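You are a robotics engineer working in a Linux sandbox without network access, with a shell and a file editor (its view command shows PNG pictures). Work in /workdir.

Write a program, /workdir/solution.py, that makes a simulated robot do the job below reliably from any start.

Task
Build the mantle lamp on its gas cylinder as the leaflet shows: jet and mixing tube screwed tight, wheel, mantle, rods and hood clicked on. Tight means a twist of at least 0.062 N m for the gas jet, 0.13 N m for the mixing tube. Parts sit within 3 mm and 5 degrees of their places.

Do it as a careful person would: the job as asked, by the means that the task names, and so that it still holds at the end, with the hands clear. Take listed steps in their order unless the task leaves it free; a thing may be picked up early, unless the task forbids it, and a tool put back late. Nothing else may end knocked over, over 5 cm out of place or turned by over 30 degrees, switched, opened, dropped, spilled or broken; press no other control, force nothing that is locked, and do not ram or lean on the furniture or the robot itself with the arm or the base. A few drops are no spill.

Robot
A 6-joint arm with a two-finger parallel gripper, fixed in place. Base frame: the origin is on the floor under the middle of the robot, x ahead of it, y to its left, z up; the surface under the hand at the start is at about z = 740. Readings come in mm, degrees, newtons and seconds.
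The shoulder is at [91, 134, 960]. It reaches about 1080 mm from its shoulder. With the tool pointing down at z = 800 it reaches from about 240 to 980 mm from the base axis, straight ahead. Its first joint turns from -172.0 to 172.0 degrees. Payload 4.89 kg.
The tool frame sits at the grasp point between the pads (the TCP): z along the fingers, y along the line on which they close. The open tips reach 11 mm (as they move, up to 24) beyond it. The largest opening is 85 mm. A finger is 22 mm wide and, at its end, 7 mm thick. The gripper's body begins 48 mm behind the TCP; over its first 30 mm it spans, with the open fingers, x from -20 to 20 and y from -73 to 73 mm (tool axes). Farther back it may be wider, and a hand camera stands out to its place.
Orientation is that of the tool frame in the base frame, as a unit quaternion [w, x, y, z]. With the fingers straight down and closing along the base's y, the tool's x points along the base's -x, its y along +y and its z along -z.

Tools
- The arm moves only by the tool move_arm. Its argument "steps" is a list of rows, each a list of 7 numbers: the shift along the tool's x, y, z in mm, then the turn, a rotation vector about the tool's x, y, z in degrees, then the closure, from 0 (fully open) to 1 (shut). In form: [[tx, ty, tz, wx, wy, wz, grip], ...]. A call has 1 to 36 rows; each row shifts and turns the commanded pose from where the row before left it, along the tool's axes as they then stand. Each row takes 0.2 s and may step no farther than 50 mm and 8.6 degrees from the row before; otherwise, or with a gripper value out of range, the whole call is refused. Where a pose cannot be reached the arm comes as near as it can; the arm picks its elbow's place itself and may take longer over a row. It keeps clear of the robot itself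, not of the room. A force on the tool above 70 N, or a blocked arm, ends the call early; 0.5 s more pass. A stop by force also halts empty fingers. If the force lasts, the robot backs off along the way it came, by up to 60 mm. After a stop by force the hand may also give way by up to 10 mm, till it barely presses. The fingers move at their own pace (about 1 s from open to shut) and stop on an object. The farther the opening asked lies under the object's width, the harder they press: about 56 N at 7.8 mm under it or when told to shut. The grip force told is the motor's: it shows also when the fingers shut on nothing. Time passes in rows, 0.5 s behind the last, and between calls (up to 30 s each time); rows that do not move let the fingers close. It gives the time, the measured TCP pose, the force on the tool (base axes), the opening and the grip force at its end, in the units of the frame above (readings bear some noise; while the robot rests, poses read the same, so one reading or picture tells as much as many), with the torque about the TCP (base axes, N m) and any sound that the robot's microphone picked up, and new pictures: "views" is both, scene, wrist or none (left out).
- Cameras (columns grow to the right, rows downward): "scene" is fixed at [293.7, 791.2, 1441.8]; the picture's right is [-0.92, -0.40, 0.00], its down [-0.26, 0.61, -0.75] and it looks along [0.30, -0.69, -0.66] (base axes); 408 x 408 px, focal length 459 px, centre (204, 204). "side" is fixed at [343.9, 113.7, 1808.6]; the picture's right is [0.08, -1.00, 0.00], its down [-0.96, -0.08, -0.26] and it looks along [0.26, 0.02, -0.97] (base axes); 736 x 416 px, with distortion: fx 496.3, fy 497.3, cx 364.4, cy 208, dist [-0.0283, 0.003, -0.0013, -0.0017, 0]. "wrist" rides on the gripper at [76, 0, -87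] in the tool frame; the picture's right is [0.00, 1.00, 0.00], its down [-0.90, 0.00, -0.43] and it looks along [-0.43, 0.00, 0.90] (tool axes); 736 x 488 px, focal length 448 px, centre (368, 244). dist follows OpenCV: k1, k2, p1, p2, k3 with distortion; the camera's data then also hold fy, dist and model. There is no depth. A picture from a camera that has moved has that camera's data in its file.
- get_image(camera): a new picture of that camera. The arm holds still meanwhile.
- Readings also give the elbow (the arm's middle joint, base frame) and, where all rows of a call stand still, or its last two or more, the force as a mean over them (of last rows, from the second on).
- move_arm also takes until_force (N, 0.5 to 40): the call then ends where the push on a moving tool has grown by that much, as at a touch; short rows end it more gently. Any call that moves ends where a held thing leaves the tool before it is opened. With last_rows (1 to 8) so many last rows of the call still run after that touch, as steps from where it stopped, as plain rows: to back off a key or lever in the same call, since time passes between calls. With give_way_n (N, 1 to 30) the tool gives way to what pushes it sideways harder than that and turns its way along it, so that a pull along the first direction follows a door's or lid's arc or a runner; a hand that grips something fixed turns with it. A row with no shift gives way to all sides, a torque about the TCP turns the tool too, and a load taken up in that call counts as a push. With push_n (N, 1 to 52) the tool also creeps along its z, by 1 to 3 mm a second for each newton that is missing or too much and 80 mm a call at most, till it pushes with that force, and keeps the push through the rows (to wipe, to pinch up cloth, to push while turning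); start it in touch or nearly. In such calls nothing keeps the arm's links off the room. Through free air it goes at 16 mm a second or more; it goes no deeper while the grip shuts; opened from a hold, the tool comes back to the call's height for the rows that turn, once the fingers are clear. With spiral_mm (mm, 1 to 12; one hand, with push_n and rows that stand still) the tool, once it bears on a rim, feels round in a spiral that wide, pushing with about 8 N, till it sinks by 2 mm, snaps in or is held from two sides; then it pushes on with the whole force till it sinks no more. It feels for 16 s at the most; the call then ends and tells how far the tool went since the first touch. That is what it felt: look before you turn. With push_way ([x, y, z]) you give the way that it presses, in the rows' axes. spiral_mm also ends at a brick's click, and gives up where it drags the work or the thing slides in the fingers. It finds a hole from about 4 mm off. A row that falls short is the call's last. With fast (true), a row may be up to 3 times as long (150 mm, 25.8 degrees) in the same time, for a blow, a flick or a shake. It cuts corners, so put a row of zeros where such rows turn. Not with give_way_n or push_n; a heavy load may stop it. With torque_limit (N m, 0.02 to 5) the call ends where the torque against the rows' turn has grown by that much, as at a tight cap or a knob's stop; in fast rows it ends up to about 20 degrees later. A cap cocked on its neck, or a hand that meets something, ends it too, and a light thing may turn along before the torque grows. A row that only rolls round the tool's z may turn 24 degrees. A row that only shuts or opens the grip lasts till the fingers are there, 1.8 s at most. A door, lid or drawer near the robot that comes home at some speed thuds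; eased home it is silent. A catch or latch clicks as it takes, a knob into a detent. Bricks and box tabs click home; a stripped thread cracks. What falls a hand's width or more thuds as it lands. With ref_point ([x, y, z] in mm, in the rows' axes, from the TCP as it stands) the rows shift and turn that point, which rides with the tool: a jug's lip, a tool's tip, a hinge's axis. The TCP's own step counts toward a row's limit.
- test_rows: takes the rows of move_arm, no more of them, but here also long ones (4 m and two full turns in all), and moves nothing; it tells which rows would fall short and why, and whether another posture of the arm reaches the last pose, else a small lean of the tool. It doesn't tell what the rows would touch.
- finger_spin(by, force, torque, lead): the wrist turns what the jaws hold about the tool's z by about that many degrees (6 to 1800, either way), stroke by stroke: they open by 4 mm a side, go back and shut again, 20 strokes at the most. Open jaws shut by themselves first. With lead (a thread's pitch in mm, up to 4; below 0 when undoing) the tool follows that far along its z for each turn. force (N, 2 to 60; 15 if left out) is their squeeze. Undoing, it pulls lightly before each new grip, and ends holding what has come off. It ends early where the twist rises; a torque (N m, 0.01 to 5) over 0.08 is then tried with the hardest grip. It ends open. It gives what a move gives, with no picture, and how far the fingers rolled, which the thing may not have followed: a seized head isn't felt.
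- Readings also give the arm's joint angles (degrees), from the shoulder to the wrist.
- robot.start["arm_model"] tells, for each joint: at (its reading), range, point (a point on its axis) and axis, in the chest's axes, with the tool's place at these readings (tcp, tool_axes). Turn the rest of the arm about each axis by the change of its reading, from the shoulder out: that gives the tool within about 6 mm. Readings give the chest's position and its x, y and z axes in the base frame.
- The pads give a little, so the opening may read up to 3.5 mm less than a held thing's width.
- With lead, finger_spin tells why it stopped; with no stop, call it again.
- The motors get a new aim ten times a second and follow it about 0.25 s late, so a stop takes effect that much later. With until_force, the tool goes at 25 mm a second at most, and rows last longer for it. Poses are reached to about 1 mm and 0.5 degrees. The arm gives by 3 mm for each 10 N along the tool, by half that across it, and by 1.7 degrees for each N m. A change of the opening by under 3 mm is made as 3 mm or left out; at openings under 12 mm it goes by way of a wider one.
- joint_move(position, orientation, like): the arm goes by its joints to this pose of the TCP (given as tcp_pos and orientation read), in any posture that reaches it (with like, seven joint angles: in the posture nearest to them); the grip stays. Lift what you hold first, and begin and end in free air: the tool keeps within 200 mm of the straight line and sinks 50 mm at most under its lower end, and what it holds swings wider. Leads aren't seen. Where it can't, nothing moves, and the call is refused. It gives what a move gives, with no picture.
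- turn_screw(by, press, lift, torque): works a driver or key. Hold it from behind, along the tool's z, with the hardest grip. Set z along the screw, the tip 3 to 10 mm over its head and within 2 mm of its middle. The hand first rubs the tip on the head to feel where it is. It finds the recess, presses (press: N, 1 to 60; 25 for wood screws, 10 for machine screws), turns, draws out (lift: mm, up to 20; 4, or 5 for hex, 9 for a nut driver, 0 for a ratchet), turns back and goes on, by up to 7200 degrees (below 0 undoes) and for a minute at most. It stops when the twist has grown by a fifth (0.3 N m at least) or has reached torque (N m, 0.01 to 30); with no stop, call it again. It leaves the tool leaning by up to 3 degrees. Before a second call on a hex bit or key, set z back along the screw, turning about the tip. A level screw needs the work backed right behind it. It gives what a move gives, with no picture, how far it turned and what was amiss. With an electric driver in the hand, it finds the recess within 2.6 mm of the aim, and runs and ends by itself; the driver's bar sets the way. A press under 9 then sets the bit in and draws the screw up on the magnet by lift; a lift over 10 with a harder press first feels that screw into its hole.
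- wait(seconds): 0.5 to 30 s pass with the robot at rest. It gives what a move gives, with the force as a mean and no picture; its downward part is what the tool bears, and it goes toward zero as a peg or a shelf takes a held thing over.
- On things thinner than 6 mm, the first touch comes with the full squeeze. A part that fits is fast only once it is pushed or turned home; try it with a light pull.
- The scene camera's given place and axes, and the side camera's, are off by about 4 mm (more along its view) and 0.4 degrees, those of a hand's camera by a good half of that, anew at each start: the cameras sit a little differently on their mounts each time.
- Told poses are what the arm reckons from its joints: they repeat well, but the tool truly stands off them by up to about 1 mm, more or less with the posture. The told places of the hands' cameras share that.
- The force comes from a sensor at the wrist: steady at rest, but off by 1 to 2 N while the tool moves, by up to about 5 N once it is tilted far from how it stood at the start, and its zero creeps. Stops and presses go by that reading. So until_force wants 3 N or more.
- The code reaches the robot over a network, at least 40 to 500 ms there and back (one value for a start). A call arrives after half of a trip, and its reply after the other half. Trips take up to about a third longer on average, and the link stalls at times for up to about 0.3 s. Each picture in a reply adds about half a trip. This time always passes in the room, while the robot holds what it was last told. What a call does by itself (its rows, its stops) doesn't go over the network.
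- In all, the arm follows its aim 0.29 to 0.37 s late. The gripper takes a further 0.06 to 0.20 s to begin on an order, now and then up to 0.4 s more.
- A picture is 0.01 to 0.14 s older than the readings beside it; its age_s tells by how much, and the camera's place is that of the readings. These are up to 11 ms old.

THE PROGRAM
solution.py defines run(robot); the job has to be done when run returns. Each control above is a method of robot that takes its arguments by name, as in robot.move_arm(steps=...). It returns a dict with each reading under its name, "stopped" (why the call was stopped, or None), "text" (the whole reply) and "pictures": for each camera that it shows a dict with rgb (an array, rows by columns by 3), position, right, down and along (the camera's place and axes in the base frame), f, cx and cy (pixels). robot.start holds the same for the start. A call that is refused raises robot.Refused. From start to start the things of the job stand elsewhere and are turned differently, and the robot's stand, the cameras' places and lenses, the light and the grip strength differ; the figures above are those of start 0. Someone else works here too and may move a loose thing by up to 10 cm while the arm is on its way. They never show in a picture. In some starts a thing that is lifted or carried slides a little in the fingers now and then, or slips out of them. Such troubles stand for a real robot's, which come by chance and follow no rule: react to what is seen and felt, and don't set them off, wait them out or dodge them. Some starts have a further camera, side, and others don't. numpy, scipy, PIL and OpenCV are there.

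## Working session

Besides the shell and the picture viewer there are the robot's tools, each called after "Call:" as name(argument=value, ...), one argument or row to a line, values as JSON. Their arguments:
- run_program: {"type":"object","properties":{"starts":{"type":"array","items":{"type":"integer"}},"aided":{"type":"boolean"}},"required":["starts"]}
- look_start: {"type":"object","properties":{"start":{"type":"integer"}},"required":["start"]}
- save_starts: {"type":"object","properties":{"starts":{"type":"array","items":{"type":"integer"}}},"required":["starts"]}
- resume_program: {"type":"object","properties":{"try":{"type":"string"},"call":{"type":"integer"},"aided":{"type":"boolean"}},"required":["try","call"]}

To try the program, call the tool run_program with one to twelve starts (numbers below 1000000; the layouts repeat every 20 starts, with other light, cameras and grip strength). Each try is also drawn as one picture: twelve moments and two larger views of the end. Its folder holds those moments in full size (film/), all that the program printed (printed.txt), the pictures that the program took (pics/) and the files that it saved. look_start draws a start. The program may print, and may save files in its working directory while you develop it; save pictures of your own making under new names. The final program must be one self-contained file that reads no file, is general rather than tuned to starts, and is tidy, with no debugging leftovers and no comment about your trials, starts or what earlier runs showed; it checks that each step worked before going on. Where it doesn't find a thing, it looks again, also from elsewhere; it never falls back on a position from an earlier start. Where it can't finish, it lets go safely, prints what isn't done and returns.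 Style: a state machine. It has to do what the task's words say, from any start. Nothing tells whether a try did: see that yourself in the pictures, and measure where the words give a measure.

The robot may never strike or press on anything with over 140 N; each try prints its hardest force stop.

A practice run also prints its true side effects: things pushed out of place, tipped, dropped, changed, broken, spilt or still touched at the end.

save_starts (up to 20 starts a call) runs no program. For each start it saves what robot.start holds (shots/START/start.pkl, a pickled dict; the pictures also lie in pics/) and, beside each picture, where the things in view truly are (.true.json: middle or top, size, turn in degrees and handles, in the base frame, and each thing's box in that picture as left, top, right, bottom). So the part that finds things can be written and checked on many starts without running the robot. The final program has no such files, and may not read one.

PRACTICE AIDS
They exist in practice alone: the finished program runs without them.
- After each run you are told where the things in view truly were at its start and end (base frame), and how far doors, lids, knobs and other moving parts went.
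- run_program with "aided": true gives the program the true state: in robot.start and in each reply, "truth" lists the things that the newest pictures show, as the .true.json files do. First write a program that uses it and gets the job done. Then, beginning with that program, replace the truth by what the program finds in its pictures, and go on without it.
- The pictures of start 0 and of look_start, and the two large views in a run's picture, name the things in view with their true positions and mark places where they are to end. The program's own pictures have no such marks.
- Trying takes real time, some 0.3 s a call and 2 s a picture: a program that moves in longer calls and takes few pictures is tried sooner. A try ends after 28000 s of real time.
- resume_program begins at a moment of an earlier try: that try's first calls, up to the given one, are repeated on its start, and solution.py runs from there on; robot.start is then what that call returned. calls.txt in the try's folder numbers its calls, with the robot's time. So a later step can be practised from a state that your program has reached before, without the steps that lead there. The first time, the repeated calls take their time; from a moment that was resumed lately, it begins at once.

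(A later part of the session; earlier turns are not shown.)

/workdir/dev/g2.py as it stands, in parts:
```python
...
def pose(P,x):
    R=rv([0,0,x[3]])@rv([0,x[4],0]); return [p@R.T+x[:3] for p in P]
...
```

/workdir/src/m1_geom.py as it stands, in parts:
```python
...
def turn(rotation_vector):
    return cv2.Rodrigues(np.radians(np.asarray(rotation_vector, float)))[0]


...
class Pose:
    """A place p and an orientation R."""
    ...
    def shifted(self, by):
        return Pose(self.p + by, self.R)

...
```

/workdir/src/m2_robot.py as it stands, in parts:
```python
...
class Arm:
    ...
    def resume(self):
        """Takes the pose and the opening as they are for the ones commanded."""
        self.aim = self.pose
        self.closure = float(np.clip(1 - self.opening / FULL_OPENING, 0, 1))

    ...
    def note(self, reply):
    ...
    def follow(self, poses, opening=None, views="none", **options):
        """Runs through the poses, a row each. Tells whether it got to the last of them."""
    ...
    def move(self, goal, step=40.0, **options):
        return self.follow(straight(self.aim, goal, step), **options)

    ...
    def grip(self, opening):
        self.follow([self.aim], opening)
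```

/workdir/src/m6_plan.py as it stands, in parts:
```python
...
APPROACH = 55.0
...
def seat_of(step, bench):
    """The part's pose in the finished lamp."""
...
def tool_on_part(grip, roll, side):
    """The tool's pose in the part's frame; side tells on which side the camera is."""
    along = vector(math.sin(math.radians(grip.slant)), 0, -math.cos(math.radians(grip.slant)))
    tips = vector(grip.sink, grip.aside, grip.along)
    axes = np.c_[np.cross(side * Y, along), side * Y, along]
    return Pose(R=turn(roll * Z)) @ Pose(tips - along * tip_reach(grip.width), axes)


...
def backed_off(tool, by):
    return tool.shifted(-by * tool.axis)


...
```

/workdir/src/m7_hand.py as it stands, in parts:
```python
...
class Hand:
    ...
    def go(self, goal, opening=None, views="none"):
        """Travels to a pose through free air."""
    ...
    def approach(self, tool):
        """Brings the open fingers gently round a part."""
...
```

```bash
cd /workdir; cat src/m5_locate.py src/m6_plan.py
```

```text
# ---------------------------------------------------------------------------------------------
# Seeing: from pictures to poses
# ---------------------------------------------------------------------------------------------

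LEVEL = (1e-3, 1e-3)  # slack of a thing that cannot lean


def patches(pictures, colour, level, around, reach, keep=None, cell=2.0):
    """The patches of a colour on a level plane, the largest first, each as points on its rim."""
    corner, cells = np.r_[around[:2] - reach, level], (int(2 * reach / cell),) * 2
    seen = sum(p.from_above(p.free.astype(np.float32), corner, cells, cell) for p in pictures)
    shown = sum(p.from_above(p.colour(colour) * p.free, corner, cells, cell) for p in pictures)
    mask = shown > 0.6 * np.maximum(seen, 0.5)
    if keep:
        mask[rows, columns] = keep(corner + cell * np.c_[columns, rows, 0 * rows])
    mask = cv2.morphologyEx(mask.astype(np.uint8), cv2.MORPH_OPEN, np.ones((4, 4), np.uint8))
    rims = sorted(cv2.findContours(mask, cv2.RETR_EXTERNAL, cv2.CHAIN_APPROX_SIMPLE)[0], key=cv2.contourArea)
    return [(corner[:2] + cell * rim[:, 0]).astype(np.float32) for rim in reversed(rims)]


def oblong(rim, level, facing):
    """The pose of the box around a rim, y along its long side and x roughly as facing; and its size."""
    middle, size, yaw = cv2.minAreaRect(rim)
    across = heading(yaw + (90 if size[0] > size[1] else 0))
    return Pose((*middle, level), turn(bearing(across * np.sign(across @ facing)) * Z)), np.sort(size)


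def locate_board(pictures, lamp):
    rims = [rim for rim in patches(pictures, "green", lamp.p[2], lamp.p, 560) if cv2.contourArea(rim) > 3000]
    if not rims:
        raise Trouble("the mat was not found")
    pose, size = oblong(np.concatenate(rims), lamp.p[2], lamp.R[:, 0])
    found = fit(pictures, SHAPES["mat"], pose, (20, 20, 1e-3, *LEVEL, 3), reaches=(12, 7, 4), colour="green")
    if np.abs(size - 2 * BOARD.half[:2]).max() > 40 or found.score < 0.25:
        raise Trouble("the board was not seen as a whole")
    return found.pose


def locate_rack(pictures, board):
    shape = SHAPES["rack"]

    def on_board(points):
        return distance_to_box(board.inner(points)[:, :2], BOARD.half[:2]) < -15

    for rim in patches(pictures, "wood", board.p[2] + shape.height, board.p, 420, on_board):
        pose, size = oblong(rim, board.p[2], board.R[:, 0])
        if np.abs(size - 2 * shape.half[:2]).max() < 25:
            return fit(pictures, shape, pose, (10, 10, 1e-3, *LEVEL, 5), reaches=(10, 6, 4, 2)).pose
    raise Trouble("the rack of the rods was not found")


def locate_leaflet(pictures, board):
    """The leaflet leans away from the board, so the near side of its white patch is its foot."""
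    def off_board(points):
        return board.inner(points)[:, 0] > BOARD.half[0]

    table = board.p[2] - BOARD.height
    rims = patches(pictures, "paper", table, board.p, 620, off_board)
    if not rims or cv2.contourArea(rims[0]) < 8000:
        return None
    hull = cv2.approxPolyDP(cv2.convexHull(rims[0]), 5, True)[:, 0]
    hull = board.inner(np.c_[hull, np.full(len(hull), table)])
    sides = [(a, b) for a, b in zip(hull, np.roll(hull, -1, axis=0)) if a[1] - b[1] > 2 * abs(a[0] - b[0])]
    if not sides:
        return None
    a, b = max(sides, key=lambda side: side[0][1] - side[1][1])
    return board @ Pose((a + b) / 2, turn((bearing(a - b) - 90) * Z))


def masking_things(bench, name):
    """The known things that could be taken for this one."""
    return [thing for other, thing in bench.things.items() if other not in (name, "glass")
            and (thing.radius > 55 or other in LOOKS and LOOKS[other].colour == LOOKS[name].colour)]


def sightings(pictures, bench, name, around, reach):
    """The places where the thing may be, the likeliest first; each as (score, point, picture) per picture."""
    known = masking_things(bench, name)
    found = [(*spot(picture, name, bench.board.p[2], around, reach, known), picture) for picture in pictures]
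    found = sorted((f for f in found if f[0] >= LOOKS[name].least), key=lambda f: -f[0])
    places = []
    while found:
        places.append([f for f in found if length(f[1] - found[0][1]) < 30])
        found = [f for f in found if length(f[1] - found[0][1]) >= 30]
    return places


def meeting_point(place):
    """Where the lines of sight to a thing meet."""
    normal, target = 0.01 * np.eye(3), 0.01 * place[0][1]
    for _, point, picture in place:
        sight = unit(point - picture.eye.p)
        across = np.eye(3) - np.outer(sight, sight)
        normal, target = normal + across, target + across @ point
    return np.linalg.solve(normal, target)


def resting(shape, point, ground, rotation):
    """The pose of a shape that rests on level ground, with its middle over the point."""
    lowest = ((shape.corners - shape.middle) @ rotation.T)[:, 2].min()
    return Pose(vector(*point[:2], ground - lowest) - rotation @ shape.middle, rotation)


RESTING_SLACK = (15, 15, 0.3, *LEVEL, 40)
FREE_SLACK = (15, 15, 10, 25, 25, 40)


def guesses(bench, name, point):
    """The ways in which a thing may lie there: at rest, or tipped over the board's edge."""
    shape, look = SHAPES[name], LOOKS[name]
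    turns = [turn(yaw * Z) @ turn(tilt * Y) for tilt in look.rests
             for yaw in (range(0, 360, 30) if tilt % 180 else (0,))]
    inside = bench.edge_distance(point)
    grounds = [bench.board.p[2]] * (inside > -6) + [bench.board.p[2] - BOARD.height] * (inside < 0)
    found = [(resting(shape, point, ground, rotation), RESTING_SLACK) for ground in grounds for rotation in turns]
    if -length(shape.half) < inside < 0.5 * length(shape.half) + 4 and name != "glass":
        inward = unit(vector(*(bench.edge_distance(point + step) - inside for step in (X, Y)), 0))
        middle = vector(*point[:2], bench.board.p[2] - 5 + shape.half.min())
        for lean in (12,) if shape.half[0] > 30 else (22, 48):
            for rotation in turns:
                tipped = turn(lean * np.cross(inward, Z)) @ rotation
                found.append((Pose(middle - tipped @ shape.middle, tipped), FREE_SLACK))
    return found


GOOD_FIT = 0.55


def best_fit(pictures, bench, name, candidates):
    """Fits each guess to the thing's colour, then the best of them to its edges."""
    shape, screens = SHAPES[name], bench.screens(name)
    rough = []
    for pose, slack in candidates:
        found = Fit(pose, 0.0, 0.0)
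        if name != "glass":
            found = fit(pictures, shape, pose, slack, screens, (16, 10, 6, 4), LOOKS[name].colour)
        rough.append((found.score + 0.06 * (slack is RESTING_SLACK), found.pose, slack))
    fine = []
    for merit, pose, slack in sorted(rough, key=lambda entry: -entry[0])[:8]:
        for yaw in range(0, 90, 6) if name == "dish" else (0,):
            found = fit(pictures, shape, pose @ Pose(R=turn(yaw * Z)), slack, screens, (6, 4, 3, 2, 2))
            fine.append((found.score + 0.5 * merit, found))
    return max(fine, key=lambda entry: entry[0])[1]


def hole_first(pictures, pose):
    """The wheel's pose, turned end for end if need be so that its hole is at its lower end."""
    height = SHAPES["wheel"].height
    ends = pose, pose @ Pose(height * Z, turn(180 * X))
    _, index, picture = max(((unit(p.eye.p - end.p) @ -end.axis, k, p) for k, end in enumerate(ends) for p in pictures),
                            key=lambda view: view[0])

    def lightness(radius):
        at = picture.pixels(ends[index].outer(circle(radius, 0))).astype(np.float32)
        return np.median(cv2.remap(picture.rgb[..., 0], at[None, :, 0], at[None, :, 1], cv2.INTER_LINEAR))

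    return ends[index if lightness(1.5) < 0.85 * lightness(8) else 1 - index]


def locate(pictures, bench, name, around, reach):
    """The pose of a loose thing within reach of a point, or None if the pictures don't show it."""
    results = []
    for place in sightings(pictures, bench, name, around, reach)[:3]:
        seen = [picture for _, _, picture in place]
        found = best_fit(seen, bench, name, guesses(bench, name, meeting_point(place)))
        if found.score >= GOOD_FIT:
            results.append((found.score + place[0][0], hole_first(seen, found.pose) if name == "wheel" else found.pose))
    return max(results, key=lambda entry: entry[0])[1] if results else None


def rack_holes(rack):
    return [rack @ Pose((0, y, 0)) for y in (-60, -20, 20, 60)]


# ---------------------------------------------------------------------------------------------
# The steps of the leaflet, and how each part is held
# ---------------------------------------------------------------------------------------------

# slant: of the tool against the part's axis. along, sink, aside: where the middle of the finger
# tips lies, up the axis, beyond it and beside it. width: of the part there. opening: to approach it.
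Grip = namedtuple("Grip", "slant along sink aside width opening")
GRIPS = {
    "wheel": [Grip(75, 10, 9.0, 0, 28.6, 45), Grip(90, 11.1, 11.0, 0, 28.6, 45), Grip(55, 8, 5.5, 0, 28.6, 45)],
    "dish": [Grip(0, 5.2, 0, 0, 76.5, 85), Grip(12, 7.4, 0, 0, 76.5, 85)],
    "ring": [Grip(0, 1.6, 0, 0, 31.8, 46), Grip(20, 5, 0, 0, 31.8, 46)],
    "jet": [Grip(45, 4.2, -3.5, 0, 11.5, 22), Grip(60, 5.7, -1.2, 0, 11.5, 22), Grip(90, 17, 4.2, 0, 11.5, 20),
            Grip(0, 8.5, 0, 0, 11.5, 22)],
    "tube": [Grip(0, 5, 0, 0, 25.7, 40), Grip(53, 23.6, 0.2, 0, 17.9, 34), Grip(75, 26, 3.2, 0, 17.9, 34),
             Grip(90, 27, 5.5, 0, 17.9, 34)],
    "sleeve": [Grip(0, 2, 0, 0, 24.6, 38), Grip(20, 5.2, 0, 0, 24.6, 38), Grip(45, 3, 2, 0, 24.6, 38),
               Grip(90, 12, 8, 0, 24.6, 38)],
    "mantle": [Grip(60, 2.5, 4.5, 0, 24.9, 42), Grip(48, -1.2, 0.6, 0, 24.9, 42), Grip(90, 6, 6, 0, 24.9, 42)],
    "rod": [Grip(0, 66, 0, 0, 6.9, 20), Grip(20, 68, 4, 0, 6.9, 20), Grip(90, 55, 2.4, 0, 6.9, 20)],
    "glass": [Grip(0, 72, 0, 40.3, 4.0, 18)],
    "hood": [Grip(0, 24.5, 0, 0, 19.8, 36), Grip(20, 27.8, 0, 0, 19.8, 36)],
}

# seat: the part's height over the mat in the finished lamp. travel: how far it goes on from where
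# it first meets the lamp. click: the hardest push for a part that clicks. thread, torque, turning:
# for a part that is screwed, how far it goes in, the twist it gets and the grip to give it with.
Step = namedtuple("Step", "name seat travel click thread torque turning", defaults=(0, 0, 0, None))
STEPS = [
    Step("wheel", 70.1, 12, click=45),
    Step("dish", 122, 28),
    Step("ring", 129.2, 21),
    Step("jet", 142.2, 8, thread=3, torque=0.11, turning=Grip(0, 9.3, 0, 0, 11.5, 22)),
    Step("tube", 139.1, 23, thread=3, torque=0.22, turning=Grip(0, 5.9, 0, 0, 25.7, 36)),
    Step("sleeve", 152.5, 31),
    Step("mantle", 175.2, 8, click=48),
    *(Step(f"rod {k}", 126, 10, click=48) for k in range(4)),
    Step("glass", 126, 97),
    Step("hood", 215, 8, click=62),
]
THREAD_PITCH = 1.0
APPROACH = 55.0
HOVER = 9.0


def seat_of(step, bench):
    """The part's pose in the finished lamp."""
    if step.name == "wheel":
        return bench.lamp @ SPINDLE @ Pose(step.seat * Z)
    if kind_of(step.name) == "rod":
        socket = bench.things["dish"].pose.outer(SOCKETS[int(step.name[-1])])
        return Pose((*socket[:2], bench.lamp.p[2] + step.seat))
    return bench.lamp @ Pose(step.seat * Z)


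def tool_on_part(grip, roll, side):
    """The tool's pose in the part's frame; side tells on which side the camera is."""
    along = vector(math.sin(math.radians(grip.slant)), 0, -math.cos(math.radians(grip.slant)))
    tips = vector(grip.sink, grip.aside, grip.along)
    axes = np.c_[np.cross(side * Y, along), side * Y, along]
    return Pose(R=turn(roll * Z)) @ Pose(tips - along * tip_reach(grip.width), axes)


def stance(yaw, pitch=0):
    """The tool pointing down, pitched away from its camera and turned about the vertical."""
    return turn(yaw * Z) @ turn(-pitch * Y) @ POINTING_DOWN


def backed_off(tool, by):
    return tool.shifted(-by * tool.axis)


Choice = namedtuple("Choice", "cost grip tool")


def cheapest(choices, surcharge):
    """The choice that costs the least with its surcharge, which is costly to reckon; or None."""
    best = Choice(math.inf, None, None)
    for choice in sorted(choices, key=lambda choice: choice.cost):
        if choice.cost >= best.cost - 0.2:
            break
        best = min(best, choice._replace(cost=choice.cost + surcharge(choice)), key=lambda choice: choice.cost)
    return best if best.tool else None


def wrist_cost(bench, tool):
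    posture = bench.kinematics.posture(tool)
    return (posture.roll / 150) ** 2 if posture else math.inf


def room_cost(bench, way, opening, cloud, least):
    """What it costs to come near things along a way; infinite under the least gaps."""
    tips = rest = FAR
    for pose in way:
        tips, rest = np.minimum((tips, rest), bench.gaps(pose, opening, cloud))
        if tips < least.tips or rest < least.rest:
            return math.inf
    return max(0, 8 - tips) / 4 + max(0, 18 - rest) / 6


def picking_cost(bench, tool, grip, cloud):
    way = [backed_off(tool, by) for by in np.linspace(0, APPROACH, 5)] + [tool.shifted(Z * by) for by in (20, 40)]
    stages = [(tool, grip.width)] + [(pose, grip.opening) for pose in way[:2]]
    if tool.axis[2] > -0.45 or any(bench.ground_gap(*stage) < 0.6 for stage in stages):
        return math.inf
    return room_cost(bench, way, grip.opening, cloud, Gaps(2.5, 5))


def plan_placing(bench, step, grip, held):
    """The tool's pose with the held part in its seat, turned so as to leave the most room."""
    seat, cloud = seat_of(step, bench), bench.cloud(without=(step.name,))
    tools = [seat @ Pose(R=turn(roll * Z)) @ held.inverse() for roll in range(0, 360, 90 if step.name == "dish" else 15)]

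    def surcharge(choice):
        way = [choice.tool.shifted(seat.axis * by) for by in np.linspace(step.thread, step.travel + HOVER, 3)]
        way += [backed_off(way[0], by) for by in (25, APPROACH)] + [way[-1].shifted(15 * Z)]
        return room_cost(bench, way, grip.opening, cloud, Gaps(0, 3))

    return cheapest([Choice(wrist_cost(bench, tool) + angle(tool.axis, -Z) / 30, grip, tool) for tool in tools], surcharge)


def plan_picking(bench, step):
    """A grip that serves both to take the part and to set it on."""
    kind, part, cloud = kind_of(step.name), bench.things[step.name].pose, bench.cloud(without=(step.name,))
    rolls = np.arange(0, 360, {"dish": 90, "wheel": 45}.get(kind, 15))
    if angle(part.axis, Z) > 5 and kind not in ("dish", "wheel"):
        rolls = rolls + bearing(-part.R[2])
    choices = []
    for (rank, grip), side in itertools.product(enumerate(GRIPS[kind]), (1, -1)):
        placing = plan_placing(bench, step, grip, tool_on_part(grip, 0, side).inverse())
        for tool in (part @ tool_on_part(grip, roll, side) for roll in rolls if placing):
            aslant = 6 * abs(tool.R[2, 1]) if grip.slant else 0
            choices.append(Choice(rank + placing.cost + wrist_cost(bench, tool) + aslant, grip, tool))
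    return cheapest(choices, lambda choice: picking_cost(bench, choice.tool, choice.grip, cloud))


def plan_shifting(bench, name):
    """A grip that merely serves to lift a small part out of a tight place."""
    thing, cloud = bench.things[name], bench.cloud(without=(name,))
    corners = thing.pose.outer(thing.shape.corners) - thing.middle
    choices = []
    for skew, lean in itertools.product(range(0, 360, 10), (0, 20, -20, 40, -40)):
        axes = stance(bearing(thing.pose.axis) + skew, lean)
        across = corners @ axes[:, 1]
        width = np.ptp(across)
        cost = abs((skew + 45) % 90 - 45) / 6 + abs(lean) / 20 + width / 30 + wrist_cost(bench, Pose(thing.middle, axes))
        for room, off, lift in itertools.product((9, 6), (0, 4, -4, 7, -7), (0, 3)):
            depth = (corners[:, 2].min() + 1.2 + lift + PAD_HALF * abs(axes[2, 0]) - off * axes[2, 0]) / axes[2, 2]
            tips = vector(off, across.min() + width / 2, depth - tip_reach(min(width, 30)))
            if width < 52 and 0 < depth < 25:
                choices.append(Choice(cost + (9 - room) / 3 + abs(off) / 3 + lift / 2, Grip(0, 0, 0, 0, width, width + room),
                                      Pose(thing.middle + axes @ tips, axes)))
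    return cheapest(choices, lambda choice: picking_cost(bench, choice.tool, choice.grip, cloud))


def free_spot(bench, name):
    """A place on the mat with room all round, near the thing and handy for the arm."""
    thing, cloud = bench.things[name], bench.cloud(without=(name,))[::3, :2]
    spots = [bench.board.outer(vector(x, y, 0)) for x in range(-120, 121, 20) for y in range(-330, 331, 20)]

    def merit(spot_):
        room = np.linalg.norm(cloud - spot_[:2], axis=1).min() - thing.radius
        return min(room, 80) - 0.08 * length(spot_ - thing.middle) - 0.1 * abs(length(spot_[:2]) - 620)

    return max(spots, key=merit)
```

```bash
cd /workdir; cat src/m7_hand.py src/m8_job.py
```

```text
# ---------------------------------------------------------------------------------------------
# Skills: looking, taking, setting on
# ---------------------------------------------------------------------------------------------

TALLEST_PART = 104.0  # the empty hand travels and looks from above this


class Hand:
    """The gripper and its camera."""

    def __init__(self, arm, bench):
        self.arm, self.bench = arm, bench
        data = arm.reply["pictures"]["wrist"]
        axes = np.c_[data["right"], data["down"], data["along"]]
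        self.mount = Pose((data["position"] - arm.pose.p) @ axes)
        self.camera = arm.pose.inverse() @ Pose(data["position"], axes)
        self.mat_colour = None
        self.load = None
        self.held_width = None

    # Travelling and looking

    def go(self, goal, opening=None, views="none"):
        """Travels to a pose through free air."""
        arm = self.arm
        arm.aim = arm.pose
        width = arm.opening if opening is None else opening
        route = self.bench.route(arm.pose, goal, width, self.load, 20 if self.load else TALLEST_PART)
        if route is None:
            raise Trouble("there is no clear way for the arm")
        if not arm.follow(route + [goal], opening, views):
            self.check_load()
            raise Trouble("the arm was stopped on its way")

    def picture(self):
        """A picture from where the hand is."""
        arm = self.arm
        if "wrist" not in arm.reply.get("pictures", {}):
            arm.follow([arm.aim], views="wrist")
        picture = Picture(arm.reply["pictures"]["wrist"], arm.pose, arm.opening, self.mount, self.mat_colour)
        self.mat_colour = picture.mat_colour
        return picture

    def photograph(self, pose):
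        self.go(pose, FULL_OPENING, views="wrist")
        return self.picture()

    def viewpoint(self, target, distance, axes, across=0.0, down=-0.1):
        """The tool's pose that shows the target at that place in the picture; None if there is no room."""
        eye = target - distance * (axes @ self.camera.R @ unit(vector(across, down, 1)))
        tool = Pose(eye - axes @ self.camera.p, axes)
        if min(self.bench.gaps(tool, FULL_OPENING, self.bench.cloud())) < 20:
            return None
        return tool if self.bench.ground_gap(tool, FULL_OPENING) > TALLEST_PART else None

    def stereo(self, target, distance, name=None, pitches=(0, 15, -15, 30), yaw=0):
        """Two pictures of a target from well apart; with a name, where nothing hides that thing."""
        sights, pictures = [], []
        for farther, pitch, turned, across in itertools.product(
                (0, 30, 70, 140), pitches, (0, 45, -45, 90, -90, 135, -135), (-0.42, 0.42)):
            tool = self.viewpoint(target, distance + farther, stance(yaw + turned, pitch), across)
            if tool is None:
                continue
            eye = tool.outer(self.camera.p)
            if any(angle(eye - target, sight) < 35 for sight in sights):
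                continue
            if name is None or self.bench.is_in_sight(eye, name, target):
                sights.append(eye - target)
                pictures.append(self.photograph(tool))
                if len(pictures) == 2:
                    break
        if not pictures:
            raise Trouble("there is no place to look from")
        return pictures

    # Taking

    def aim_at(self, name, on_part, opening):
        """Goes to the start of the approach and looks once more. Gives the tool's pose on the part."""
        thing = self.bench.things[name]
        self.go(backed_off(thing.pose @ on_part, APPROACH), opening, views="wrist")
        picture = self.picture()
        sight = swing(Z, unit(thing.middle - picture.eye.p))
        found = fit([picture], thing.shape, thing.pose, (3, 3, 0.02, 0.02, 0.02, 0.02), self.bench.screens(name),
                    (8, 5, 3, 2, 2), axes=sight)
        if found.score < 0.4 or length(found.pose.p - thing.pose.p) > 3:
            raise Trouble(f"the {name} is no longer where it was")
        lift = Z * (thing.pose.p - found.pose.p)[2]
        return (found.pose @ on_part).shifted(lift), found.pose

    def approach(self, tool):
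        """Brings the open fingers gently round a part."""
        arm = self.arm
        arm.settle(backed_off(tool, APPROACH))
        goal = Pose(arm.aim.p + tool.p - arm.pose.p, tool.R)
        if not arm.move(goal, step=5, until_force=6):
            arm.move(backed_off(tool, APPROACH))
            raise Trouble("the fingers met something on their way in")
        arm.settle(tool)

    def take(self, name, choice, tolerance=2.5):
        """Grips a part and lifts it."""
        arm, grip = self.arm, choice.grip
        on_part = self.bench.things[name].pose.inverse() @ choice.tool
        tool, part = self.aim_at(name, on_part, grip.opening)
        self.approach(tool)
        held = arm.pose.inverse() @ part
        arm.grip(0)
        if not grip.width - tolerance - 1.5 < arm.opening < grip.width + tolerance:
            self.release(grip.opening)
            raise Trouble(f"the fingers did not close on the {name} as they should")
        nominal = on_part.inverse()
        held = Pose((held.p[0], nominal.p[1], held.p[2]), nominal.R)
        self.load, self.held_width = Thing(self.bench.things.pop(name).shape, held), arm.opening
        self.reference = self.picture()
        arm.shift(40 * Z, step=10)
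        self.check_load()

    def check_load(self):
        if self.load and self.arm.opening < self.held_width - 3:
            self.load = None
            raise Trouble("the part slipped out of the fingers")

    def release(self, opening):
        """Takes the pressure off, opens, and draws the fingers clear."""
        arm = self.arm
        arm.move(arm.pose)
        arm.grip(opening)
        self.load = None
        arm.move(backed_off(arm.aim, APPROACH), step=12)

    # Setting on

    def height(self, seat):
        """How far the held part is from its seat, along the seat's axis."""
        return float(seat.inner(self.arm.pose.outer(self.load.pose.p))[2])

    def lower(self, seat, below=4.0):
        """Moves the part toward its seat until it meets something."""
        arm = self.arm
        if self.height(seat) > 45:
            arm.shift(-seat.axis * (self.height(seat) - 20), step=4, until_force=4)
            if arm.reply["stopped"]:
                return
        arm.shift(-seat.axis * (self.height(seat) + below), step=2, until_force=4)

    def feel(self, seat):
        """Feels round for the opening that the part has missed."""
        arm = self.arm
        way = (-seat.axis @ arm.aim.R).tolist()
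        arm.follow([arm.aim] * 3, push_n=8, spiral_mm=4, push_way=way)
        arm.aim = arm.pose

    def press(self, seat, limit, idle):
        """Pushes harder step by step, giving way sideways, until a click is heard."""
        arm = self.arm
        while not arm.has_heard("snap", "click") and (arm.force - idle) @ seat.axis < limit and self.height(seat) > -6:
            push = arm.force - idle
            sideways = push - seat.axis * (push @ seat.axis)
            if not arm.shift(0.1 * sideways - 2 * seat.axis):
                break
        return arm.has_heard("snap", "click")

    def screw(self, torque, thread):
        """Turns what stands between the fingers until it is that tight. Gives the turn made."""
        arm = self.arm
        start = arm.pose.p
        for _ in range(3):
            arm.note(arm.robot.finger_spin(by=1440, force=15, torque=torque, lead=THREAD_PITCH))
            arm.resume()
            if arm.reply["stopped"] or length(arm.pose.p - start) > thread + 1:
                break
        return "rose to the torque" in str(arm.reply["stopped"])


# ---------------------------------------------------------------------------------------------
# The job as a state machine
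# ---------------------------------------------------------------------------------------------

class State(Enum):
    FIND_LAMP = auto()
    SURVEY = auto()
    FIND_PART = auto()
    SHIFT_PART = auto()
    PICK = auto()
    SET_ON = auto()
    TIGHTEN = auto()
    CHECK = auto()
    RECOVER = auto()
    GIVE_UP = auto()
    LEAVE = auto()
    DONE = auto()


# (yaw, pitch, distance, place in the picture): views of the valve that also calibrate the camera
VALVE_VIEWS = [(0, 0, 280, 0, -0.1), (0, 25, 170, 0.3, 0), (0, -22, 200, -0.3, -0.2), (80, 15, 170, 0, 0),
               (150, -15, 170, 0.2, 0), (60, -10, 260, -0.4, -0.2), (-70, 15, 170, 0, 0), (-120, -15, 170, -0.2, -0.2)]
SURVEY_SPOTS = [(-170, -280), (-170, 0), (-170, 280), (50, 280), (50, 0), (50, -280)]
BENCH_REACH = (240, 470)
TABLE_HEIGHT = 740.0  # roughly; the fit of the cylinder tells it better
MOST_TRIES = 7


class Job:
    """Each state is a method that does its work and names the next state."""

    def __init__(self, robot):
        self.arm = Arm(robot)
        self.bench = Bench(self.arm.kinematics)
        self.hand = Hand(self.arm, self.bench)
        self.steps = list(STEPS)
        self.plan = None
        self.troubles = Counter()

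    def run(self, state=State.FIND_LAMP):
        while state is not State.DONE:
            try:
                state = getattr(self, state.name.lower())()
            except (Trouble, self.arm.robot.Refused) as trouble:
                state = self.after_trouble(state, trouble)

    def after_trouble(self, state, trouble):
        print(f"{self.step.name}: {trouble}")
        self.troubles[self.step.name] += 1
        if state in (State.GIVE_UP, State.LEAVE):
            return State.DONE
        return State.GIVE_UP if self.troubles[self.step.name] >= MOST_TRIES else State.RECOVER

    @property
    def step(self):
        return self.steps[0] if self.steps else STEPS[-1]

    @property
    def loose(self):
        """The names of the things that lie about."""
        waiting = [step.name for step in self.steps]
        return [name for name in LOOKS if name in waiting or name == "block"]

    def find_lamp(self):
        hand, bench = self.hand, self.bench
        mat = TABLE_HEIGHT + BOARD.height
        for sideways in (130, 380, -120):
            over = hand.photograph(Pose((480, sideways, mat + 400), stance(0)))
            score, point = spot(over, "cylinder", mat, vector(700, sideways, 0), (350, 500))
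            if score >= LOOKS["cylinder"].least:
                break
        else:
            raise Trouble("the gas cylinder was not found")
        bench.put("cylinder", Pose((*point[:2], mat)))
        views = []
        for yaw, pitch, distance, across, down in VALVE_VIEWS:
            valve = bench.lamp.outer(vector(-15, 0, 125))
            poses = (hand.viewpoint(valve, distance + farther, stance(yaw, pitch), across, down) for farther in (0, 40, 80, 130))
            pose = next(filter(None, poses), None)
            if pose:
                views.append(hand.photograph(pose))
            if len(views) == 1 and pose:
                bench.put("cylinder", fit([over] + views, SHAPES["cylinder"], bench.lamp, (30, 30, 30, *LEVEL, 10),
                                          reaches=(20, 14, 8, 5, 3)).pose)
        found = fit(views, SHAPES["valve"], bench.lamp, (10, 10, 10, *LEVEL, 5), reaches=(16, 12, 8, 5, 3, 2, 2), calibrate=True)
        if found.score < GOOD_FIT:
            raise Trouble("the valve was not seen clearly")
        bench.put("cylinder", found.pose)
        return State.SURVEY

    def survey(self):
        hand, bench = self.hand, self.bench
        again = self.troubles[self.step.name]
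        pictures = []
        for x, y in SURVEY_SPOTS:
            target = bench.lamp.outer(vector(x, y, 0)) + 40 * bool(again) * heading(130 * again)
            poses = (hand.viewpoint(target, 400, stance(0, pitch), 0, -0.2) for pitch in (-14, 0, 10, 20))
            pose = next(filter(None, poses), None)
            if pose:
                pictures.append(hand.photograph(pose))
        if "rack" not in bench.things:
            bench.board = locate_board(pictures, bench.lamp)
            leaflet = locate_leaflet(pictures, bench.board)
            if leaflet:
                bench.put("leaflet", leaflet)
            bench.put("rack", locate_rack(pictures, bench.board))
            for k, hole in enumerate(rack_holes(bench.things["rack"].pose)):
                bench.put(f"rod {k}", hole)
        for name in self.loose:
            bench.things.pop(name, None)
        for name in self.loose:
            pose = locate(pictures, bench, name, bench.board.p, BENCH_REACH)
            if pose:
                bench.put(name, pose)
        if self.step.name not in bench.things:
            raise Trouble(f"the {self.step.name} was not found")
        return State.FIND_PART

    def find_part(self):
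        hand, bench, name = self.hand, self.bench, self.step.name
        if name not in bench.things:
            return State.SURVEY
        thing = bench.things[name]
        pictures = hand.stereo(thing.middle, 215 + 0.5 * thing.radius, name)
        if kind_of(name) == "rod":
            found = fit(pictures, thing.shape, thing.pose, (3, 3, 0.3, 1, 1, 1e-3), bench.screens(name), (5, 4, 3, 2, 2))
            pose = found.pose if found.score >= GOOD_FIT else None
        else:
            pose = locate(pictures, bench, name, thing.middle, 125)
        if pose is None:
            del bench.things[name]
            raise Trouble(f"the {name} is no longer where it was")
        bench.put(name, pose)
        if length(bench.things[name].middle - thing.middle) > 30:
            return State.FIND_PART
        self.plan = plan_picking(bench, self.step)
        return State.PICK if self.plan else State.SHIFT_PART

    def shift_part(self):
        arm, hand, bench, name = self.arm, self.hand, self.bench, self.step.name
        plan = plan_shifting(bench, name)
        if plan is None:
            raise Trouble(f"there is no room to take the {name}")
        target = free_spot(bench, name)
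        hand.take(name, plan, tolerance=9)
        self.put_down(target, plan.grip.opening + 6)
        return State.FIND_PART

    def put_down(self, target, opening):
        arm, hand, bench = self.arm, self.hand, self.bench
        load = hand.load
        lowest = arm.pose.outer(load.skin)[:, 2].min()
        middle = arm.pose.outer(load.middle)
        hand.go(arm.pose.shifted(target - vector(*middle[:2], lowest - 12)))
        hand.check_load()
        arm.shift(-25 * Z, step=2, until_force=3)
        bench.put(self.step.name, arm.pose @ load.pose)
        hand.release(opening)

    def pick(self):
        self.hand.take(self.step.name, self.plan)
        return State.SET_ON

    def set_on(self):
        arm, hand, bench, step = self.arm, self.hand, self.bench, self.step
        grip = self.plan.grip
        placing = plan_placing(bench, step, grip, hand.load.pose)
        if placing is None:
            raise Trouble(f"there is no room to set the {step.name} on")
        seat, tool = seat_of(step, bench), placing.tool
        hover = tool.shifted(seat.axis * (step.travel + HOVER))
        hand.go(hover)
        hand.check_load()
        arm.settle(hover)
        self.hover_picture = hand.picture()
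        idle = arm.force
        arm.sounds.clear()
        hand.lower(seat)
        if hand.height(seat) > step.thread + (4.5 if step.click else 2.5):
            hand.feel(seat)
        hand.check_load()
        if hand.height(seat) > step.thread + (4.5 if step.click else 2.5):
            raise Trouble(f"the {step.name} does not go on")
        if step.click and not hand.press(seat, step.click, idle):
            raise Trouble(f"the {step.name} does not click")
        bench.put(step.name, Pose(seat.p + step.thread * seat.axis, (arm.pose @ hand.load.pose).R))
        hand.release(grip.opening)
        return State.TIGHTEN if step.torque else State.CHECK

    def tighten(self):
        arm, hand, bench, step = self.arm, self.hand, self.bench, self.step
        seat = seat_of(step, bench)
        tool = seat.shifted(step.thread * Z) @ tool_on_part(step.turning, 0, 1)
        hand.go(backed_off(tool, APPROACH), step.turning.opening)
        hand.approach(tool)
        tight = hand.screw(step.torque, step.thread)
        hand.release(step.turning.opening)
        if not tight:
            raise Trouble(f"the {step.name} did not get tight")
        bench.put(step.name, seat)
        return State.CHECK

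    def check(self):
        hand, bench, step = self.hand, self.bench, self.step
        thing = bench.things[step.name]
        pictures = hand.stereo(thing.middle, 170 + thing.radius, pitches=(15, 0, 30))
        found = fit(pictures, thing.shape, thing.pose, (3, 3, 3, 5, 5, 5), bench.screens(step.name), (6, 4, 3, 2, 2))
        self.checked = round(found.score,2), found.pose.outer(thing.shape.middle) - thing.middle, round(angle(found.pose.axis, thing.pose.axis),1)
        if step.name == "dish":
            bench.put(step.name, found.pose)
        self.steps.pop(0)
        return State.FIND_PART if self.steps else State.LEAVE

    def recover(self):
        arm, hand, bench = self.arm, self.hand, self.bench
        if hand.load:
            arm.aim = arm.pose
            arm.shift(Z * 40)
            bench.put(self.step.name, arm.pose @ hand.load.pose)
            target = free_spot(bench, self.step.name)
            del bench.things[self.step.name]
            self.put_down(target, 60)
        return State.FIND_PART if "rack" in bench.things else State.FIND_LAMP

    def give_up(self):
        print("Not done: " + ", ".join(step.name for step in self.steps))
        return State.LEAVE

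    def leave(self):
        self.hand.go(Pose(self.bench.lamp.outer(vector(-220, 0, 350)), stance(0)), FULL_OPENING)
        return State.DONE


def run(robot):
    Job(robot).run()
```

```bash
cd /workdir; cat dev/build.py dev/trace.py dev/off.py dev/p1.py dev/h1.py dev/show.py
```

```text
#!/usr/bin/env python3
"""build.py [final | resume RUNDIR CALL] [hook file]"""
import sys,glob,pickle,base64
src=''.join(open(f).read() for f in sorted(glob.glob('/workdir/src/m*.py'))); a=sys.argv[1:]
if a[:1]!=['final']:
    src+=open('/workdir/dev/trace.py').read()
    if a[:1]==['resume']:
        ev=pickle.load(open(f'/workdir/runs/{a[1]}/events.pkl','rb')); e=[e for e in ev if e['kind']=='state' and e['n']==int(a[2])][0]
        st=[e for e in ev if e['kind']=='start'][0]
        src+='\nRESUME=%r\n'%base64.b64encode(pickle.dumps(dict(start=st['start'],wrist=st['wrist'],snap=e['snap'],n=e['n'],state=e['state']))); print(e['state'],e['step']); a=a[3:]
    if a: src+=open(a[0]).read()
compile(src,'solution.py','exec'); open('/workdir/solution.py','w').write(src); print(len(src.split('\n')),'lines')


# ======================= development trace (not part of the final program) =======================
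import pickle, base64, traceback
np.set_printoptions(suppress=True,linewidth=200,precision=1)
NAMES={'gas jet':'jet','mixing tube':'tube','lamp mantle':'mantle','air sleeve':'sleeve','spacer ring':'ring','lamp dish':'dish','lamp glass':'glass','lamp hood':'hood','valve wheel':'wheel','guard rod':'rod','gas cylinder':'cylinder'}
STD={'stopped','text','time','tcp_pos','orientation','wrist_force','moment','gripper_width','grip_force','joint angles','elbow',"joints allow a turn about the tool's z of",'chest position','chest axes','truth','pictures','mean force','stopped in row'}
EV=[]; LOG=open('log.txt','w'); RESUME=None; HOOK=None
def log(*a): print(*a,file=LOG,flush=True)
class Spy:
    def __init__(s,r): s._r=r; s.start=r.start; s.Refused=r.Refused; s.n=0
    def __getattr__(s,name):
        f=getattr(s._r,name)
        def call(**k):
            r=f(**k); s.n+=1
            extra=[x[:170] for x in r['text'].split('\n') if x.split(':')[0] not in STD and not x.startswith(('mean force','stopped in row','truth','{','[',' '))]
            o={a:b for a,b in k.items() if a not in('steps','views','push_way')}
            log(f"  {s.n} t{r['time']:.0f} {name[:4]}{len(k.get('steps',()))} {o or ''} p{np.array(r['tcp_pos'])} F{np.array(r['wrist_force'])} w{r['gripper_width']}",'PIC' if r.get('pictures') else '',('STOP '+r['stopped'][:150]) if r['stopped'] else '',*extra)
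            return r
        return call
def P2(p): return (p.p.copy(),p.R.copy())
def snapshot(job):
    b,h=job.bench,job.hand
    return dict(things={n:P2(t.pose) for n,t in b.things.items()},board=b.board and P2(b.board),mount=P2(h.mount),camera=P2(h.camera),mat=h.mat_colour,steps=[s.name for s in job.steps],
                load=h.load and P2(h.load.pose),held_width=h.held_width,plan=job.plan and (tuple(job.plan.grip),P2(job.plan.tool)),aim=P2(job.arm.aim),closure=job.arm.closure,
                extra={k:v for k,v in job.__dict__.items() if isinstance(v,(int,float,str,set,Counter))})
def restore(job,s):
    b,h=job.bench,job.hand
    for n,p in s['things'].items(): b.put(n,Pose(*p))
    b.board=Pose(*s['board']); h.mount=Pose(*s['mount']); h.camera=Pose(*s['camera']); h.mat_colour=s['mat']; job.steps=[t for t in STEPS if t.name in s['steps']]
    h.load=s['load'] and Thing(SHAPES[kind_of(job.step.name)],Pose(*s['load'])); h.held_width=s['held_width']; job.plan=s['plan'] and Choice(0,Grip(*s['plan'][0]),Pose(*s['plan'][1]))
    job.arm.aim=Pose(*s['aim']); job.arm.closure=s['closure']
def run(robot):
    spy=Spy(robot)
    if RESUME:
        R=pickle.loads(base64.b64decode(RESUME)); now=robot.start; spy.start=dict(R['start'],pictures={'wrist':R['wrist']}); job=Job(spy); job.arm.note(now); restore(job,R['snap']); spy.n=R['n']
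    else:
        job=Job(spy); EV.append(dict(kind='start',start={k:v for k,v in robot.start.items() if k not in('pictures','truth')},wrist={k:v for k,v in robot.start['pictures']['wrist'].items() if k!='rgb'}))
    cur=[None]; pic0=Hand.picture
    def picture(self):
        p=pic0(self); import sys
        tr=[dict(t,name=NAMES.get(t['name'],t['name'])) for t in self.arm.reply.get('truth') or []]
        EV.append(dict(kind='pic',n=spy.n,state=cur[0],step=job.step.name,by=sys._getframe(1).f_code.co_name,tool=P2(p.tool),opening=p.opening,truth=tr,snap=snapshot(job)))
        mine=[t for t in tr if t['name']==kind_of(job.step.name)]
        if mine and (self.load or job.step.name in job.bench.things):
            m=self.arm.pose.outer(self.load.middle) if self.load else job.bench.things[job.step.name].middle
            t=min(mine,key=lambda t:length(np.array(t['centre'])-m)); log('    truth',t['centre'],'tilt',t['tilt'],'yaw',t['yaw'],'truth-belief',np.array(t['centre'])-m)
        return p
    Hand.picture=picture
    for st in State:
        if st is State.DONE: continue
        def wrap(f,st=st):
            def g():
                cur[0]=st.name; log(f'{st.name} {job.step.name} (call {spy.n})',(job.plan.grip.slant,np.round(job.plan.tool.R[:,0],1),round(job.plan.cost,1)) if st is State.PICK else '')
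                EV.append(dict(kind='state',n=spy.n,state=st.name,step=job.step.name,snap=snapshot(job)))
                try: return f()
                except Trouble as e: log('TROUBLE',e); raise
                finally:
                    if st is State.CHECK and hasattr(job,'checked'):
                        c=job.checked; log('    check',c)
            return g
        setattr(job,st.name.lower(),wrap(getattr(job,st.name.lower())))
    try:
        if HOOK: HOOK(job)
        elif RESUME: job.run(State[R['state']])
        else: job.run()
    except Exception: print(traceback.format_exc()[-900:]); log(traceback.format_exc())
    finally:
        pickle.dump(EV,open('events.pkl','wb')); print('t',job.arm.reply['time'],'calls',spy.n,'left',len(job.steps))
"""Offline helpers: the sources as one namespace, and recorded pictures."""
import glob,time,json,os
from show import *
exec(''.join(open(f).read() for f in sorted(glob.glob('/workdir/src/m*.py'))))
np.set_printoptions(suppress=True,linewidth=200,precision=2)
NAMES={'gas jet':'jet','mixing tube':'tube','lamp mantle':'mantle','air sleeve':'sleeve','spacer ring':'ring','lamp dish':'dish','lamp glass':'glass','lamp hood':'hood','valve wheel':'wheel'}
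def qR(q): return Rotation.from_quat([*q[1:],q[0]]).as_matrix()
def load(s):
    d=data(s); P=d['start']['pictures']['wrist']; A=np.c_[P['right'],P['down'],P['along']]
    mount=Pose((P['position']-np.array(d['start']['tcp_pos']))@A); pics={}; mat=None
    for k,P in d.items():
        if k in('start','truth','L'): continue
        pics[k]=p=Picture(dict(P,rgb=rgb(P)),Pose(P['tcp'],qR(P['ori'])),P['opening'],mount,mat); mat=p.mat_colour
        p.truth={NAMES[t['name']]:t for t in P['truth'] if t['name'] in NAMES}
    return d,pics,mount
def draw(pic,shape,pose,screens=(),size=240,pad=10,im=None):
    px=pic.pixels(pose.outer(shape.corners)); lo=np.maximum(px.min(0)-pad,0).astype(int); hi=np.minimum(px.max(0)+pad,pic.size).astype(int)
    if (hi-lo).min()<3: return np.zeros((size,size,3),np.uint8)
    sc=size/max(hi-lo); im=pic.rgb if im is None else im
    im=cv2.resize(np.clip(im[lo[1]:hi[1],lo[0]:hi[0]],0,255).astype(np.uint8),None,fx=sc,fy=sc,interpolation=cv2.INTER_CUBIC)
    for u in (pic.pixels(outline(pic,shape,pose,screens)[0])-lo+0.5)*sc-0.5: cv2.circle(im,(int(round(u[0])),int(round(u[1]))),0 if size<300 else 1,(255,0,255),-1)
    return im
def loadc(s):
    d,pics,mount=load(s); c=pickle.load(open('/workdir/dev/calib.pkl','rb'))[s]; mount.p,mount.R=c[:2]
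    return d,pics,Pose(*c[2:])
def make_bench(d,pics,lamp):
    b=Bench(Kinematics(d['start'])); sv=[p for k,p in pics.items() if k.startswith('survey')]
    b.put('cylinder',lamp); b.board=locate_board(sv,lamp); b.put('rack',locate_rack(sv,b.board)); leaf=locate_leaflet(sv,b.board)
    if leaf: b.put('leaflet',leaf)
    for n in list(LOOKS)[1:]:
        f=locate(sv,b,n,b.board.p,(240,470))
        if f: b.put(n,f)
    for k,h in enumerate(rack_holes(b.things['rack'].pose)): b.put(f'rod {k}',h)
    return b
def cached_bench(s,d,pics,lamp):
    f=f'/workdir/dev/cache/b{s}.pkl'; b=Bench(Kinematics(d['start'])); c=pickle.load(open(f,'rb')); b.board=Pose(*c.pop('board'))
    for n,(p,R) in c.items(): b.put(n,Pose(p,R))
    return b
from off import *
import sys
for s in (map(int,sys.argv[1:]) if sys.argv[1:] else range(20)):
    d,pics,lamp=loadc(s); b=cached_bench(s,d,pics,lamp); msg=''; T=0
    for step in STEPS:
        n=step.name; ps=[pics[n+str(k)] for k in (0,1) if n+str(k) in pics]
        f=ps and locate(ps,b,n,b.things[n].middle,125)
        if f: b.put(n,f)
        t=time.time(); pl=plan_picking(b,step)
        if pl is None:
            sh=plan_shifting(b,n); msg+=f' {n}:SHIFT({sh and (round(sh.grip.width),round(angle(sh.tool.axis,-Z)),round(float(sh.cost),1))})'; held=None
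        else:
            on=b.things[n].pose.inverse()@pl.tool
            tool=plan_placing(b,step,pl.grip,on.inverse())
            if n in('jet','tube','mantle') or pl.grip!=GRIPS[kind_of(n)][0]: msg+=f" {n}:{pl.grip.slant}{'^' if on.R[2,0]>0.1 else ''}/{pl.cost:.1f}"
        b.put(n,seat_of(step,b)); T=max(T,time.time()-t)
    print(s,msg,round(T,1),flush=True)
def tr(job,name):
    t=[t for t in job.arm.robot.get_image(camera='wrist')['truth'] if t['name']==name]; return t and (t[0]['centre'],t[0]['yaw'],t[0]['tilt'])
def HOOK(job):
    a,hand,bench,step=job.arm,job.hand,job.bench,job.step
    seat=seat_of(step,bench); tool=seat.shifted(3*Z)@tool_on_part(step.turning,0,1)
    hand.go(backed_off(tool,APPROACH),22); hand.approach(tool); print('seat',seat.p,a.pose.p,a.moment.round(3).tolist(),tr(job,'gas jet'))
    for i in range(4):
        a.note(a.robot.finger_spin(by=120,force=15,torque=0.11,lead=1)); a.resume()
        print(a.reply['stopped'],a.reply['text'].split('\n')[-3:],a.pose.p,a.opening,tr(job,'gas jet'))
    a.grip(0); print(a.opening,a.force,a.moment.round(3).tolist())
    for i in range(8):
        a.move(a.aim@Pose(R=turn(5*Z))); print(a.opening,a.force,a.moment.round(3).tolist(),tr(job,'gas jet'))
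import pickle,cv2,numpy as np,sys,glob
from PIL import Image
def data(s):
    d=pickle.load(open(sorted(glob.glob(f'/workdir/runs/*_start{s}/data.pkl'))[-1],'rb'))
    L=np.array(d['L'] if 'L' in d else d['truth']['gas cylinder']['centre'],float); d['L']=np.array([round(L[0],-1),round(L[1],-1),751.]); return d
def rgb(P): return cv2.imdecode(P['rgb'],1) if P['rgb'].ndim<3 else P['rgb']
def sheet(ims,out='/workdir/view/a.png',cols=3,sc=1,labels=None):
    ims=[cv2.resize(np.ascontiguousarray(i),None,fx=sc,fy=sc,interpolation=cv2.INTER_AREA if sc<1 else cv2.INTER_CUBIC) for i in ims]
    h=max(i.shape[0] for i in ims); w=max(i.shape[1] for i in ims)
    W=np.zeros((h*((len(ims)+cols-1)//cols),w*cols,3),np.uint8)
    for k,i in enumerate(ims):
        if i.ndim==2: i=np.dstack([i]*3)
        if labels: cv2.putText(i,str(labels[k]),(2,11),0,0.4,(255,255,0),1)
        W[h*(k//cols):h*(k//cols)+i.shape[0],w*(k%cols):w*(k%cols)+i.shape[1]]=i
    Image.fromarray(W).save(out)
```

View /workdir/start0/pics/000_side.png

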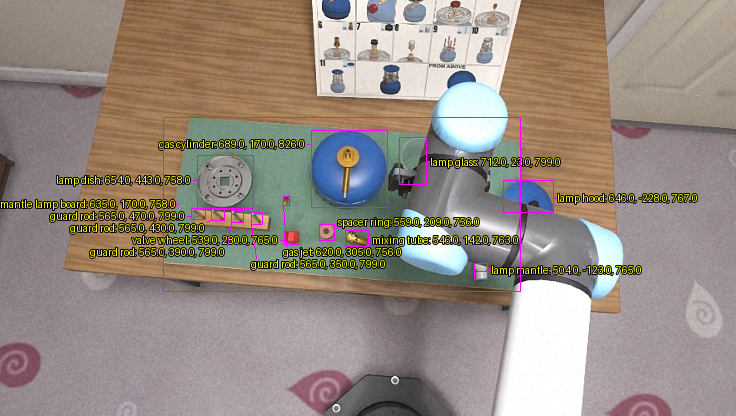

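```bash
cd /workdir; ls runs/018_start14 runs/020_start14; grep -n -A22 "^TIGHTEN jet" runs/018_start14/log.txt | cut -c1-260; grep -n -B22 "^TIGHTEN jet" runs/018_start14/log.txt | cut -c1-220
```

```text
runs/018_start14:
calls.txt
events.pkl
film
film.png
log.txt
pics
printed.txt
solution.py

runs/020_start14:
calls.txt
events.pkl
film
film.png
log.txt
pics
printed.txt
solution.py
198:TIGHTEN jet (call 139) 
199-  140 t265 move17  p[739.3 120.1 984.1] F[-0.6  0.2  0.1] w22.9  
200-  141 t266 move1  p[740.2 119.5 984. ] F[-0.7  0.2  0.1] w22.9  
201-  142 t266 move1  p[740.1 119.5 984. ] F[-0.8  0.2  0.2] w22.9  
202-  143 t269 move11 {'until_force': 6} p[740.2 119.5 929.4] F[0.  0.1 0.7] w22.9  
203-  144 t282 fing0 {'by': 1440, 'force': 15, 'torque': 0.11, 'lead': 1.0} p[740.1 119.5 929.4] F[0.  0.3 0.5] w16.8  STOP the twist at the wrist rose to the torque asked for fingers rolled: 14.0 strokes: 2
204-  145 t282 move1  p[740.1 119.5 929.4] F[0.  0.3 0.4] w16.8  
205-  146 t284 move1  p[740.1 119.5 929.4] F[0.  0.2 0.6] w22.1  
206-  147 t285 move5  p[740.  119.5 984.9] F[ 0.  -0.1 -0.2] w22.1  
207-CHECK jet (call 147) 
208-  148 t287 move4  p[738.7 190.7 975.9] F[-0.2 -0.4  0.5] w85.3 PIC 
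209-    truth [740.0, 120.0, 906.0] tilt 0 yaw 104.0 truth-belief [-0.1  0.5  3.6]
210-  149 t289 move5  p[738.7  48.3 975.8] F[-0.5  0.1  0.6] w85.3 PIC 
211-    truth [740.0, 120.0, 906.0] tilt 0 yaw 104.0 truth-belief [-0.1  0.5  3.6]
212-    check (0.53, array([-0.1,  0.1,  0.7]), 1.4)
213-FIND_PART tube (call 149) 
214-  150 t290 move5  p[628.6  17.8 873.9] F[0.2 0.2 0.4] w85.3 PIC 
215-    truth [625.0, 106.0, 763.0] tilt 98 yaw 139.0 truth-belief [-0.3 -0.1  1.4]
216-  151 t294 move13  p[537.1 103.4 874.5] F[ 0.  -0.1  0. ] w85.3 PIC 
217-    truth [625.0, 106.0, 763.0] tilt 98 yaw 139.0 truth-belief [-0.3 -0.1  1.4]
218-PICK tube (call 151) (53, array([-0.7,  0. , -0.7]), np.float64(2.8))
219-  152 t299 move18  p[567.2 108.7 816.3] F[-0.1 -0.8  1.2] w33.6 PIC 
220-    truth [625.0, 106.0, 763.0] tilt 98 yaw 139.0 truth-belief [-0.  -0.1  1.4]
176-  122 t234 move12  p[ 652.  -107.1  830.5] F[-0.4  0.4  0.7] w19.5 PIC 
177-    truth [646.0, -112.0, 756.0] tilt 90 yaw 136.0 truth-belief [-0.4  1.   0.7]
178-  123 t235 move1  p[ 651.4 -107.9  830.7] F[0.  0.1 0.4] w19.5  
179-  124 t236 move1  p[ 650.4 -107.5  830.9] F[-0.2  0.3  0.5] w19.5  
180-  125 t237 move1  p[ 652.  -107.2  830.2] F[-0.2  0.7  0.3] w19.5  
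181-  126 t240 move11 {'until_force': 6} p[ 651.  -108.2  775.2] F[-0.7  0.2  0.6] w19.5  
182-  127 t241 move1  p[ 651.  -108.2  775.2] F[-0.7  0.2  0.7] w19.5  
183-  128 t242 move1  p[ 651.1 -107.3  775.2] F[-0.2  0.1  0.7] w19.5  
184-  129 t243 move1  p[ 651.2 -107.5  775.4] F[-0.4  0.   0.2] w19.5  
185-  130 t244 move1  p[ 651.4 -107.6  775.6] F[-0.3  0.2  0.6] w11.5  
186-  131 t245 move1  p[ 651.4 -107.6  775.6] F[-0.1  0.1  0.6] w11.5 PIC 
187-    truth [646.0, -112.0, 756.0] tilt 90 yaw 135.0 truth-belief [-0.2  0.8  0.5]
188-  132 t246 move4  p[ 651.8 -108.2  815.7] F[-0.5  0.   0. ] w11.5  
189-SET_ON jet (call 132) 
190-  133 t252 move21  p[719.2 115.4 926.6] F[ 0.1 -2.3  0.3] w11.5  
191-  134 t253 move1  p[720.6 114.3 926.6] F[ 0.2 -2.3  0.2] w11.5  
192-  135 t254 move1  p[720.6 114.2 926.6] F[ 0.4 -2.5  0.1] w11.5 PIC 
193-    truth [740.0, 120.0, 919.0] tilt 0 yaw 105.0 truth-belief [-0.1  0.6 -0.2]
194-  136 t257 move11 {'until_force': 4} p[721.1 114.3 913.1] F[-0.1 -2.4  0.8] w11.5  STOP stopped in row 9: the force on the tool changed by as much as was asked; the commanded pose now lies on the row's line, as far a
195-  137 t258 move1  p[721.1 114.3 913.1] F[-0.1 -1.9  0.6] w11.5  
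196-  138 t259 move1  p[720.3 114.9 913.2] F[ 0.1 -2.5  0.3] w19.9  
197-  139 t260 move5  p[667.4 100.  913.6] F[ 0.8 -1.8 -0.1] w19.9  
198:TIGHTEN jet (call 139) 
```

```bash
cd /workdir; python - <<'E'
s=open('dev/trace.py').read()
s=s.replace("r=f(**k); s.n+=1\n","r=f(**k); s.n+=1\n            if name in('get_image','test_rows'): return r\n")
open('dev/trace.py','w').write(s)
E
cat > dev/h1.py <<'E'
def tr(job,name):
    job.arm.follow([job.arm.aim],views='wrist')
    t=[t for t in job.arm.reply['truth'] if t['name']==name]; return t and (t[0]['centre'],t[0]['yaw'],t[0]['tilt'])
def HOOK(job):
    a,hand,bench,step=job.arm,job.hand,job.bench,job.step
    seat=seat_of(step,bench); tool=seat.shifted(3*Z)@tool_on_part(step.turning,0,1)
    hand.go(backed_off(tool,APPROACH),22); hand.approach(tool); print('seat',seat.p,a.pose.p,a.moment.round(3).tolist(),tr(job,'gas jet'))
    for i in range(4):
        a.note(a.robot.finger_spin(by=120,force=15,torque=0.11,lead=1)); a.resume()
        print(a.reply['stopped'],a.reply['text'].split('\n')[-3:],a.pose.p,a.opening,tr(job,'gas jet'))
    a.grip(0); print(a.opening,a.force,a.moment.round(3).tolist())
    for i in range(8):
        a.move(a.aim@Pose(R=turn(5*Z))); print(a.opening,a.force,a.moment.round(3).tolist(),tr(job,'gas jet'))
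E
python dev/build.py resume 018_start14 139 dev/h1.py
```

```text
TIGHTEN jet
1626 lines
```

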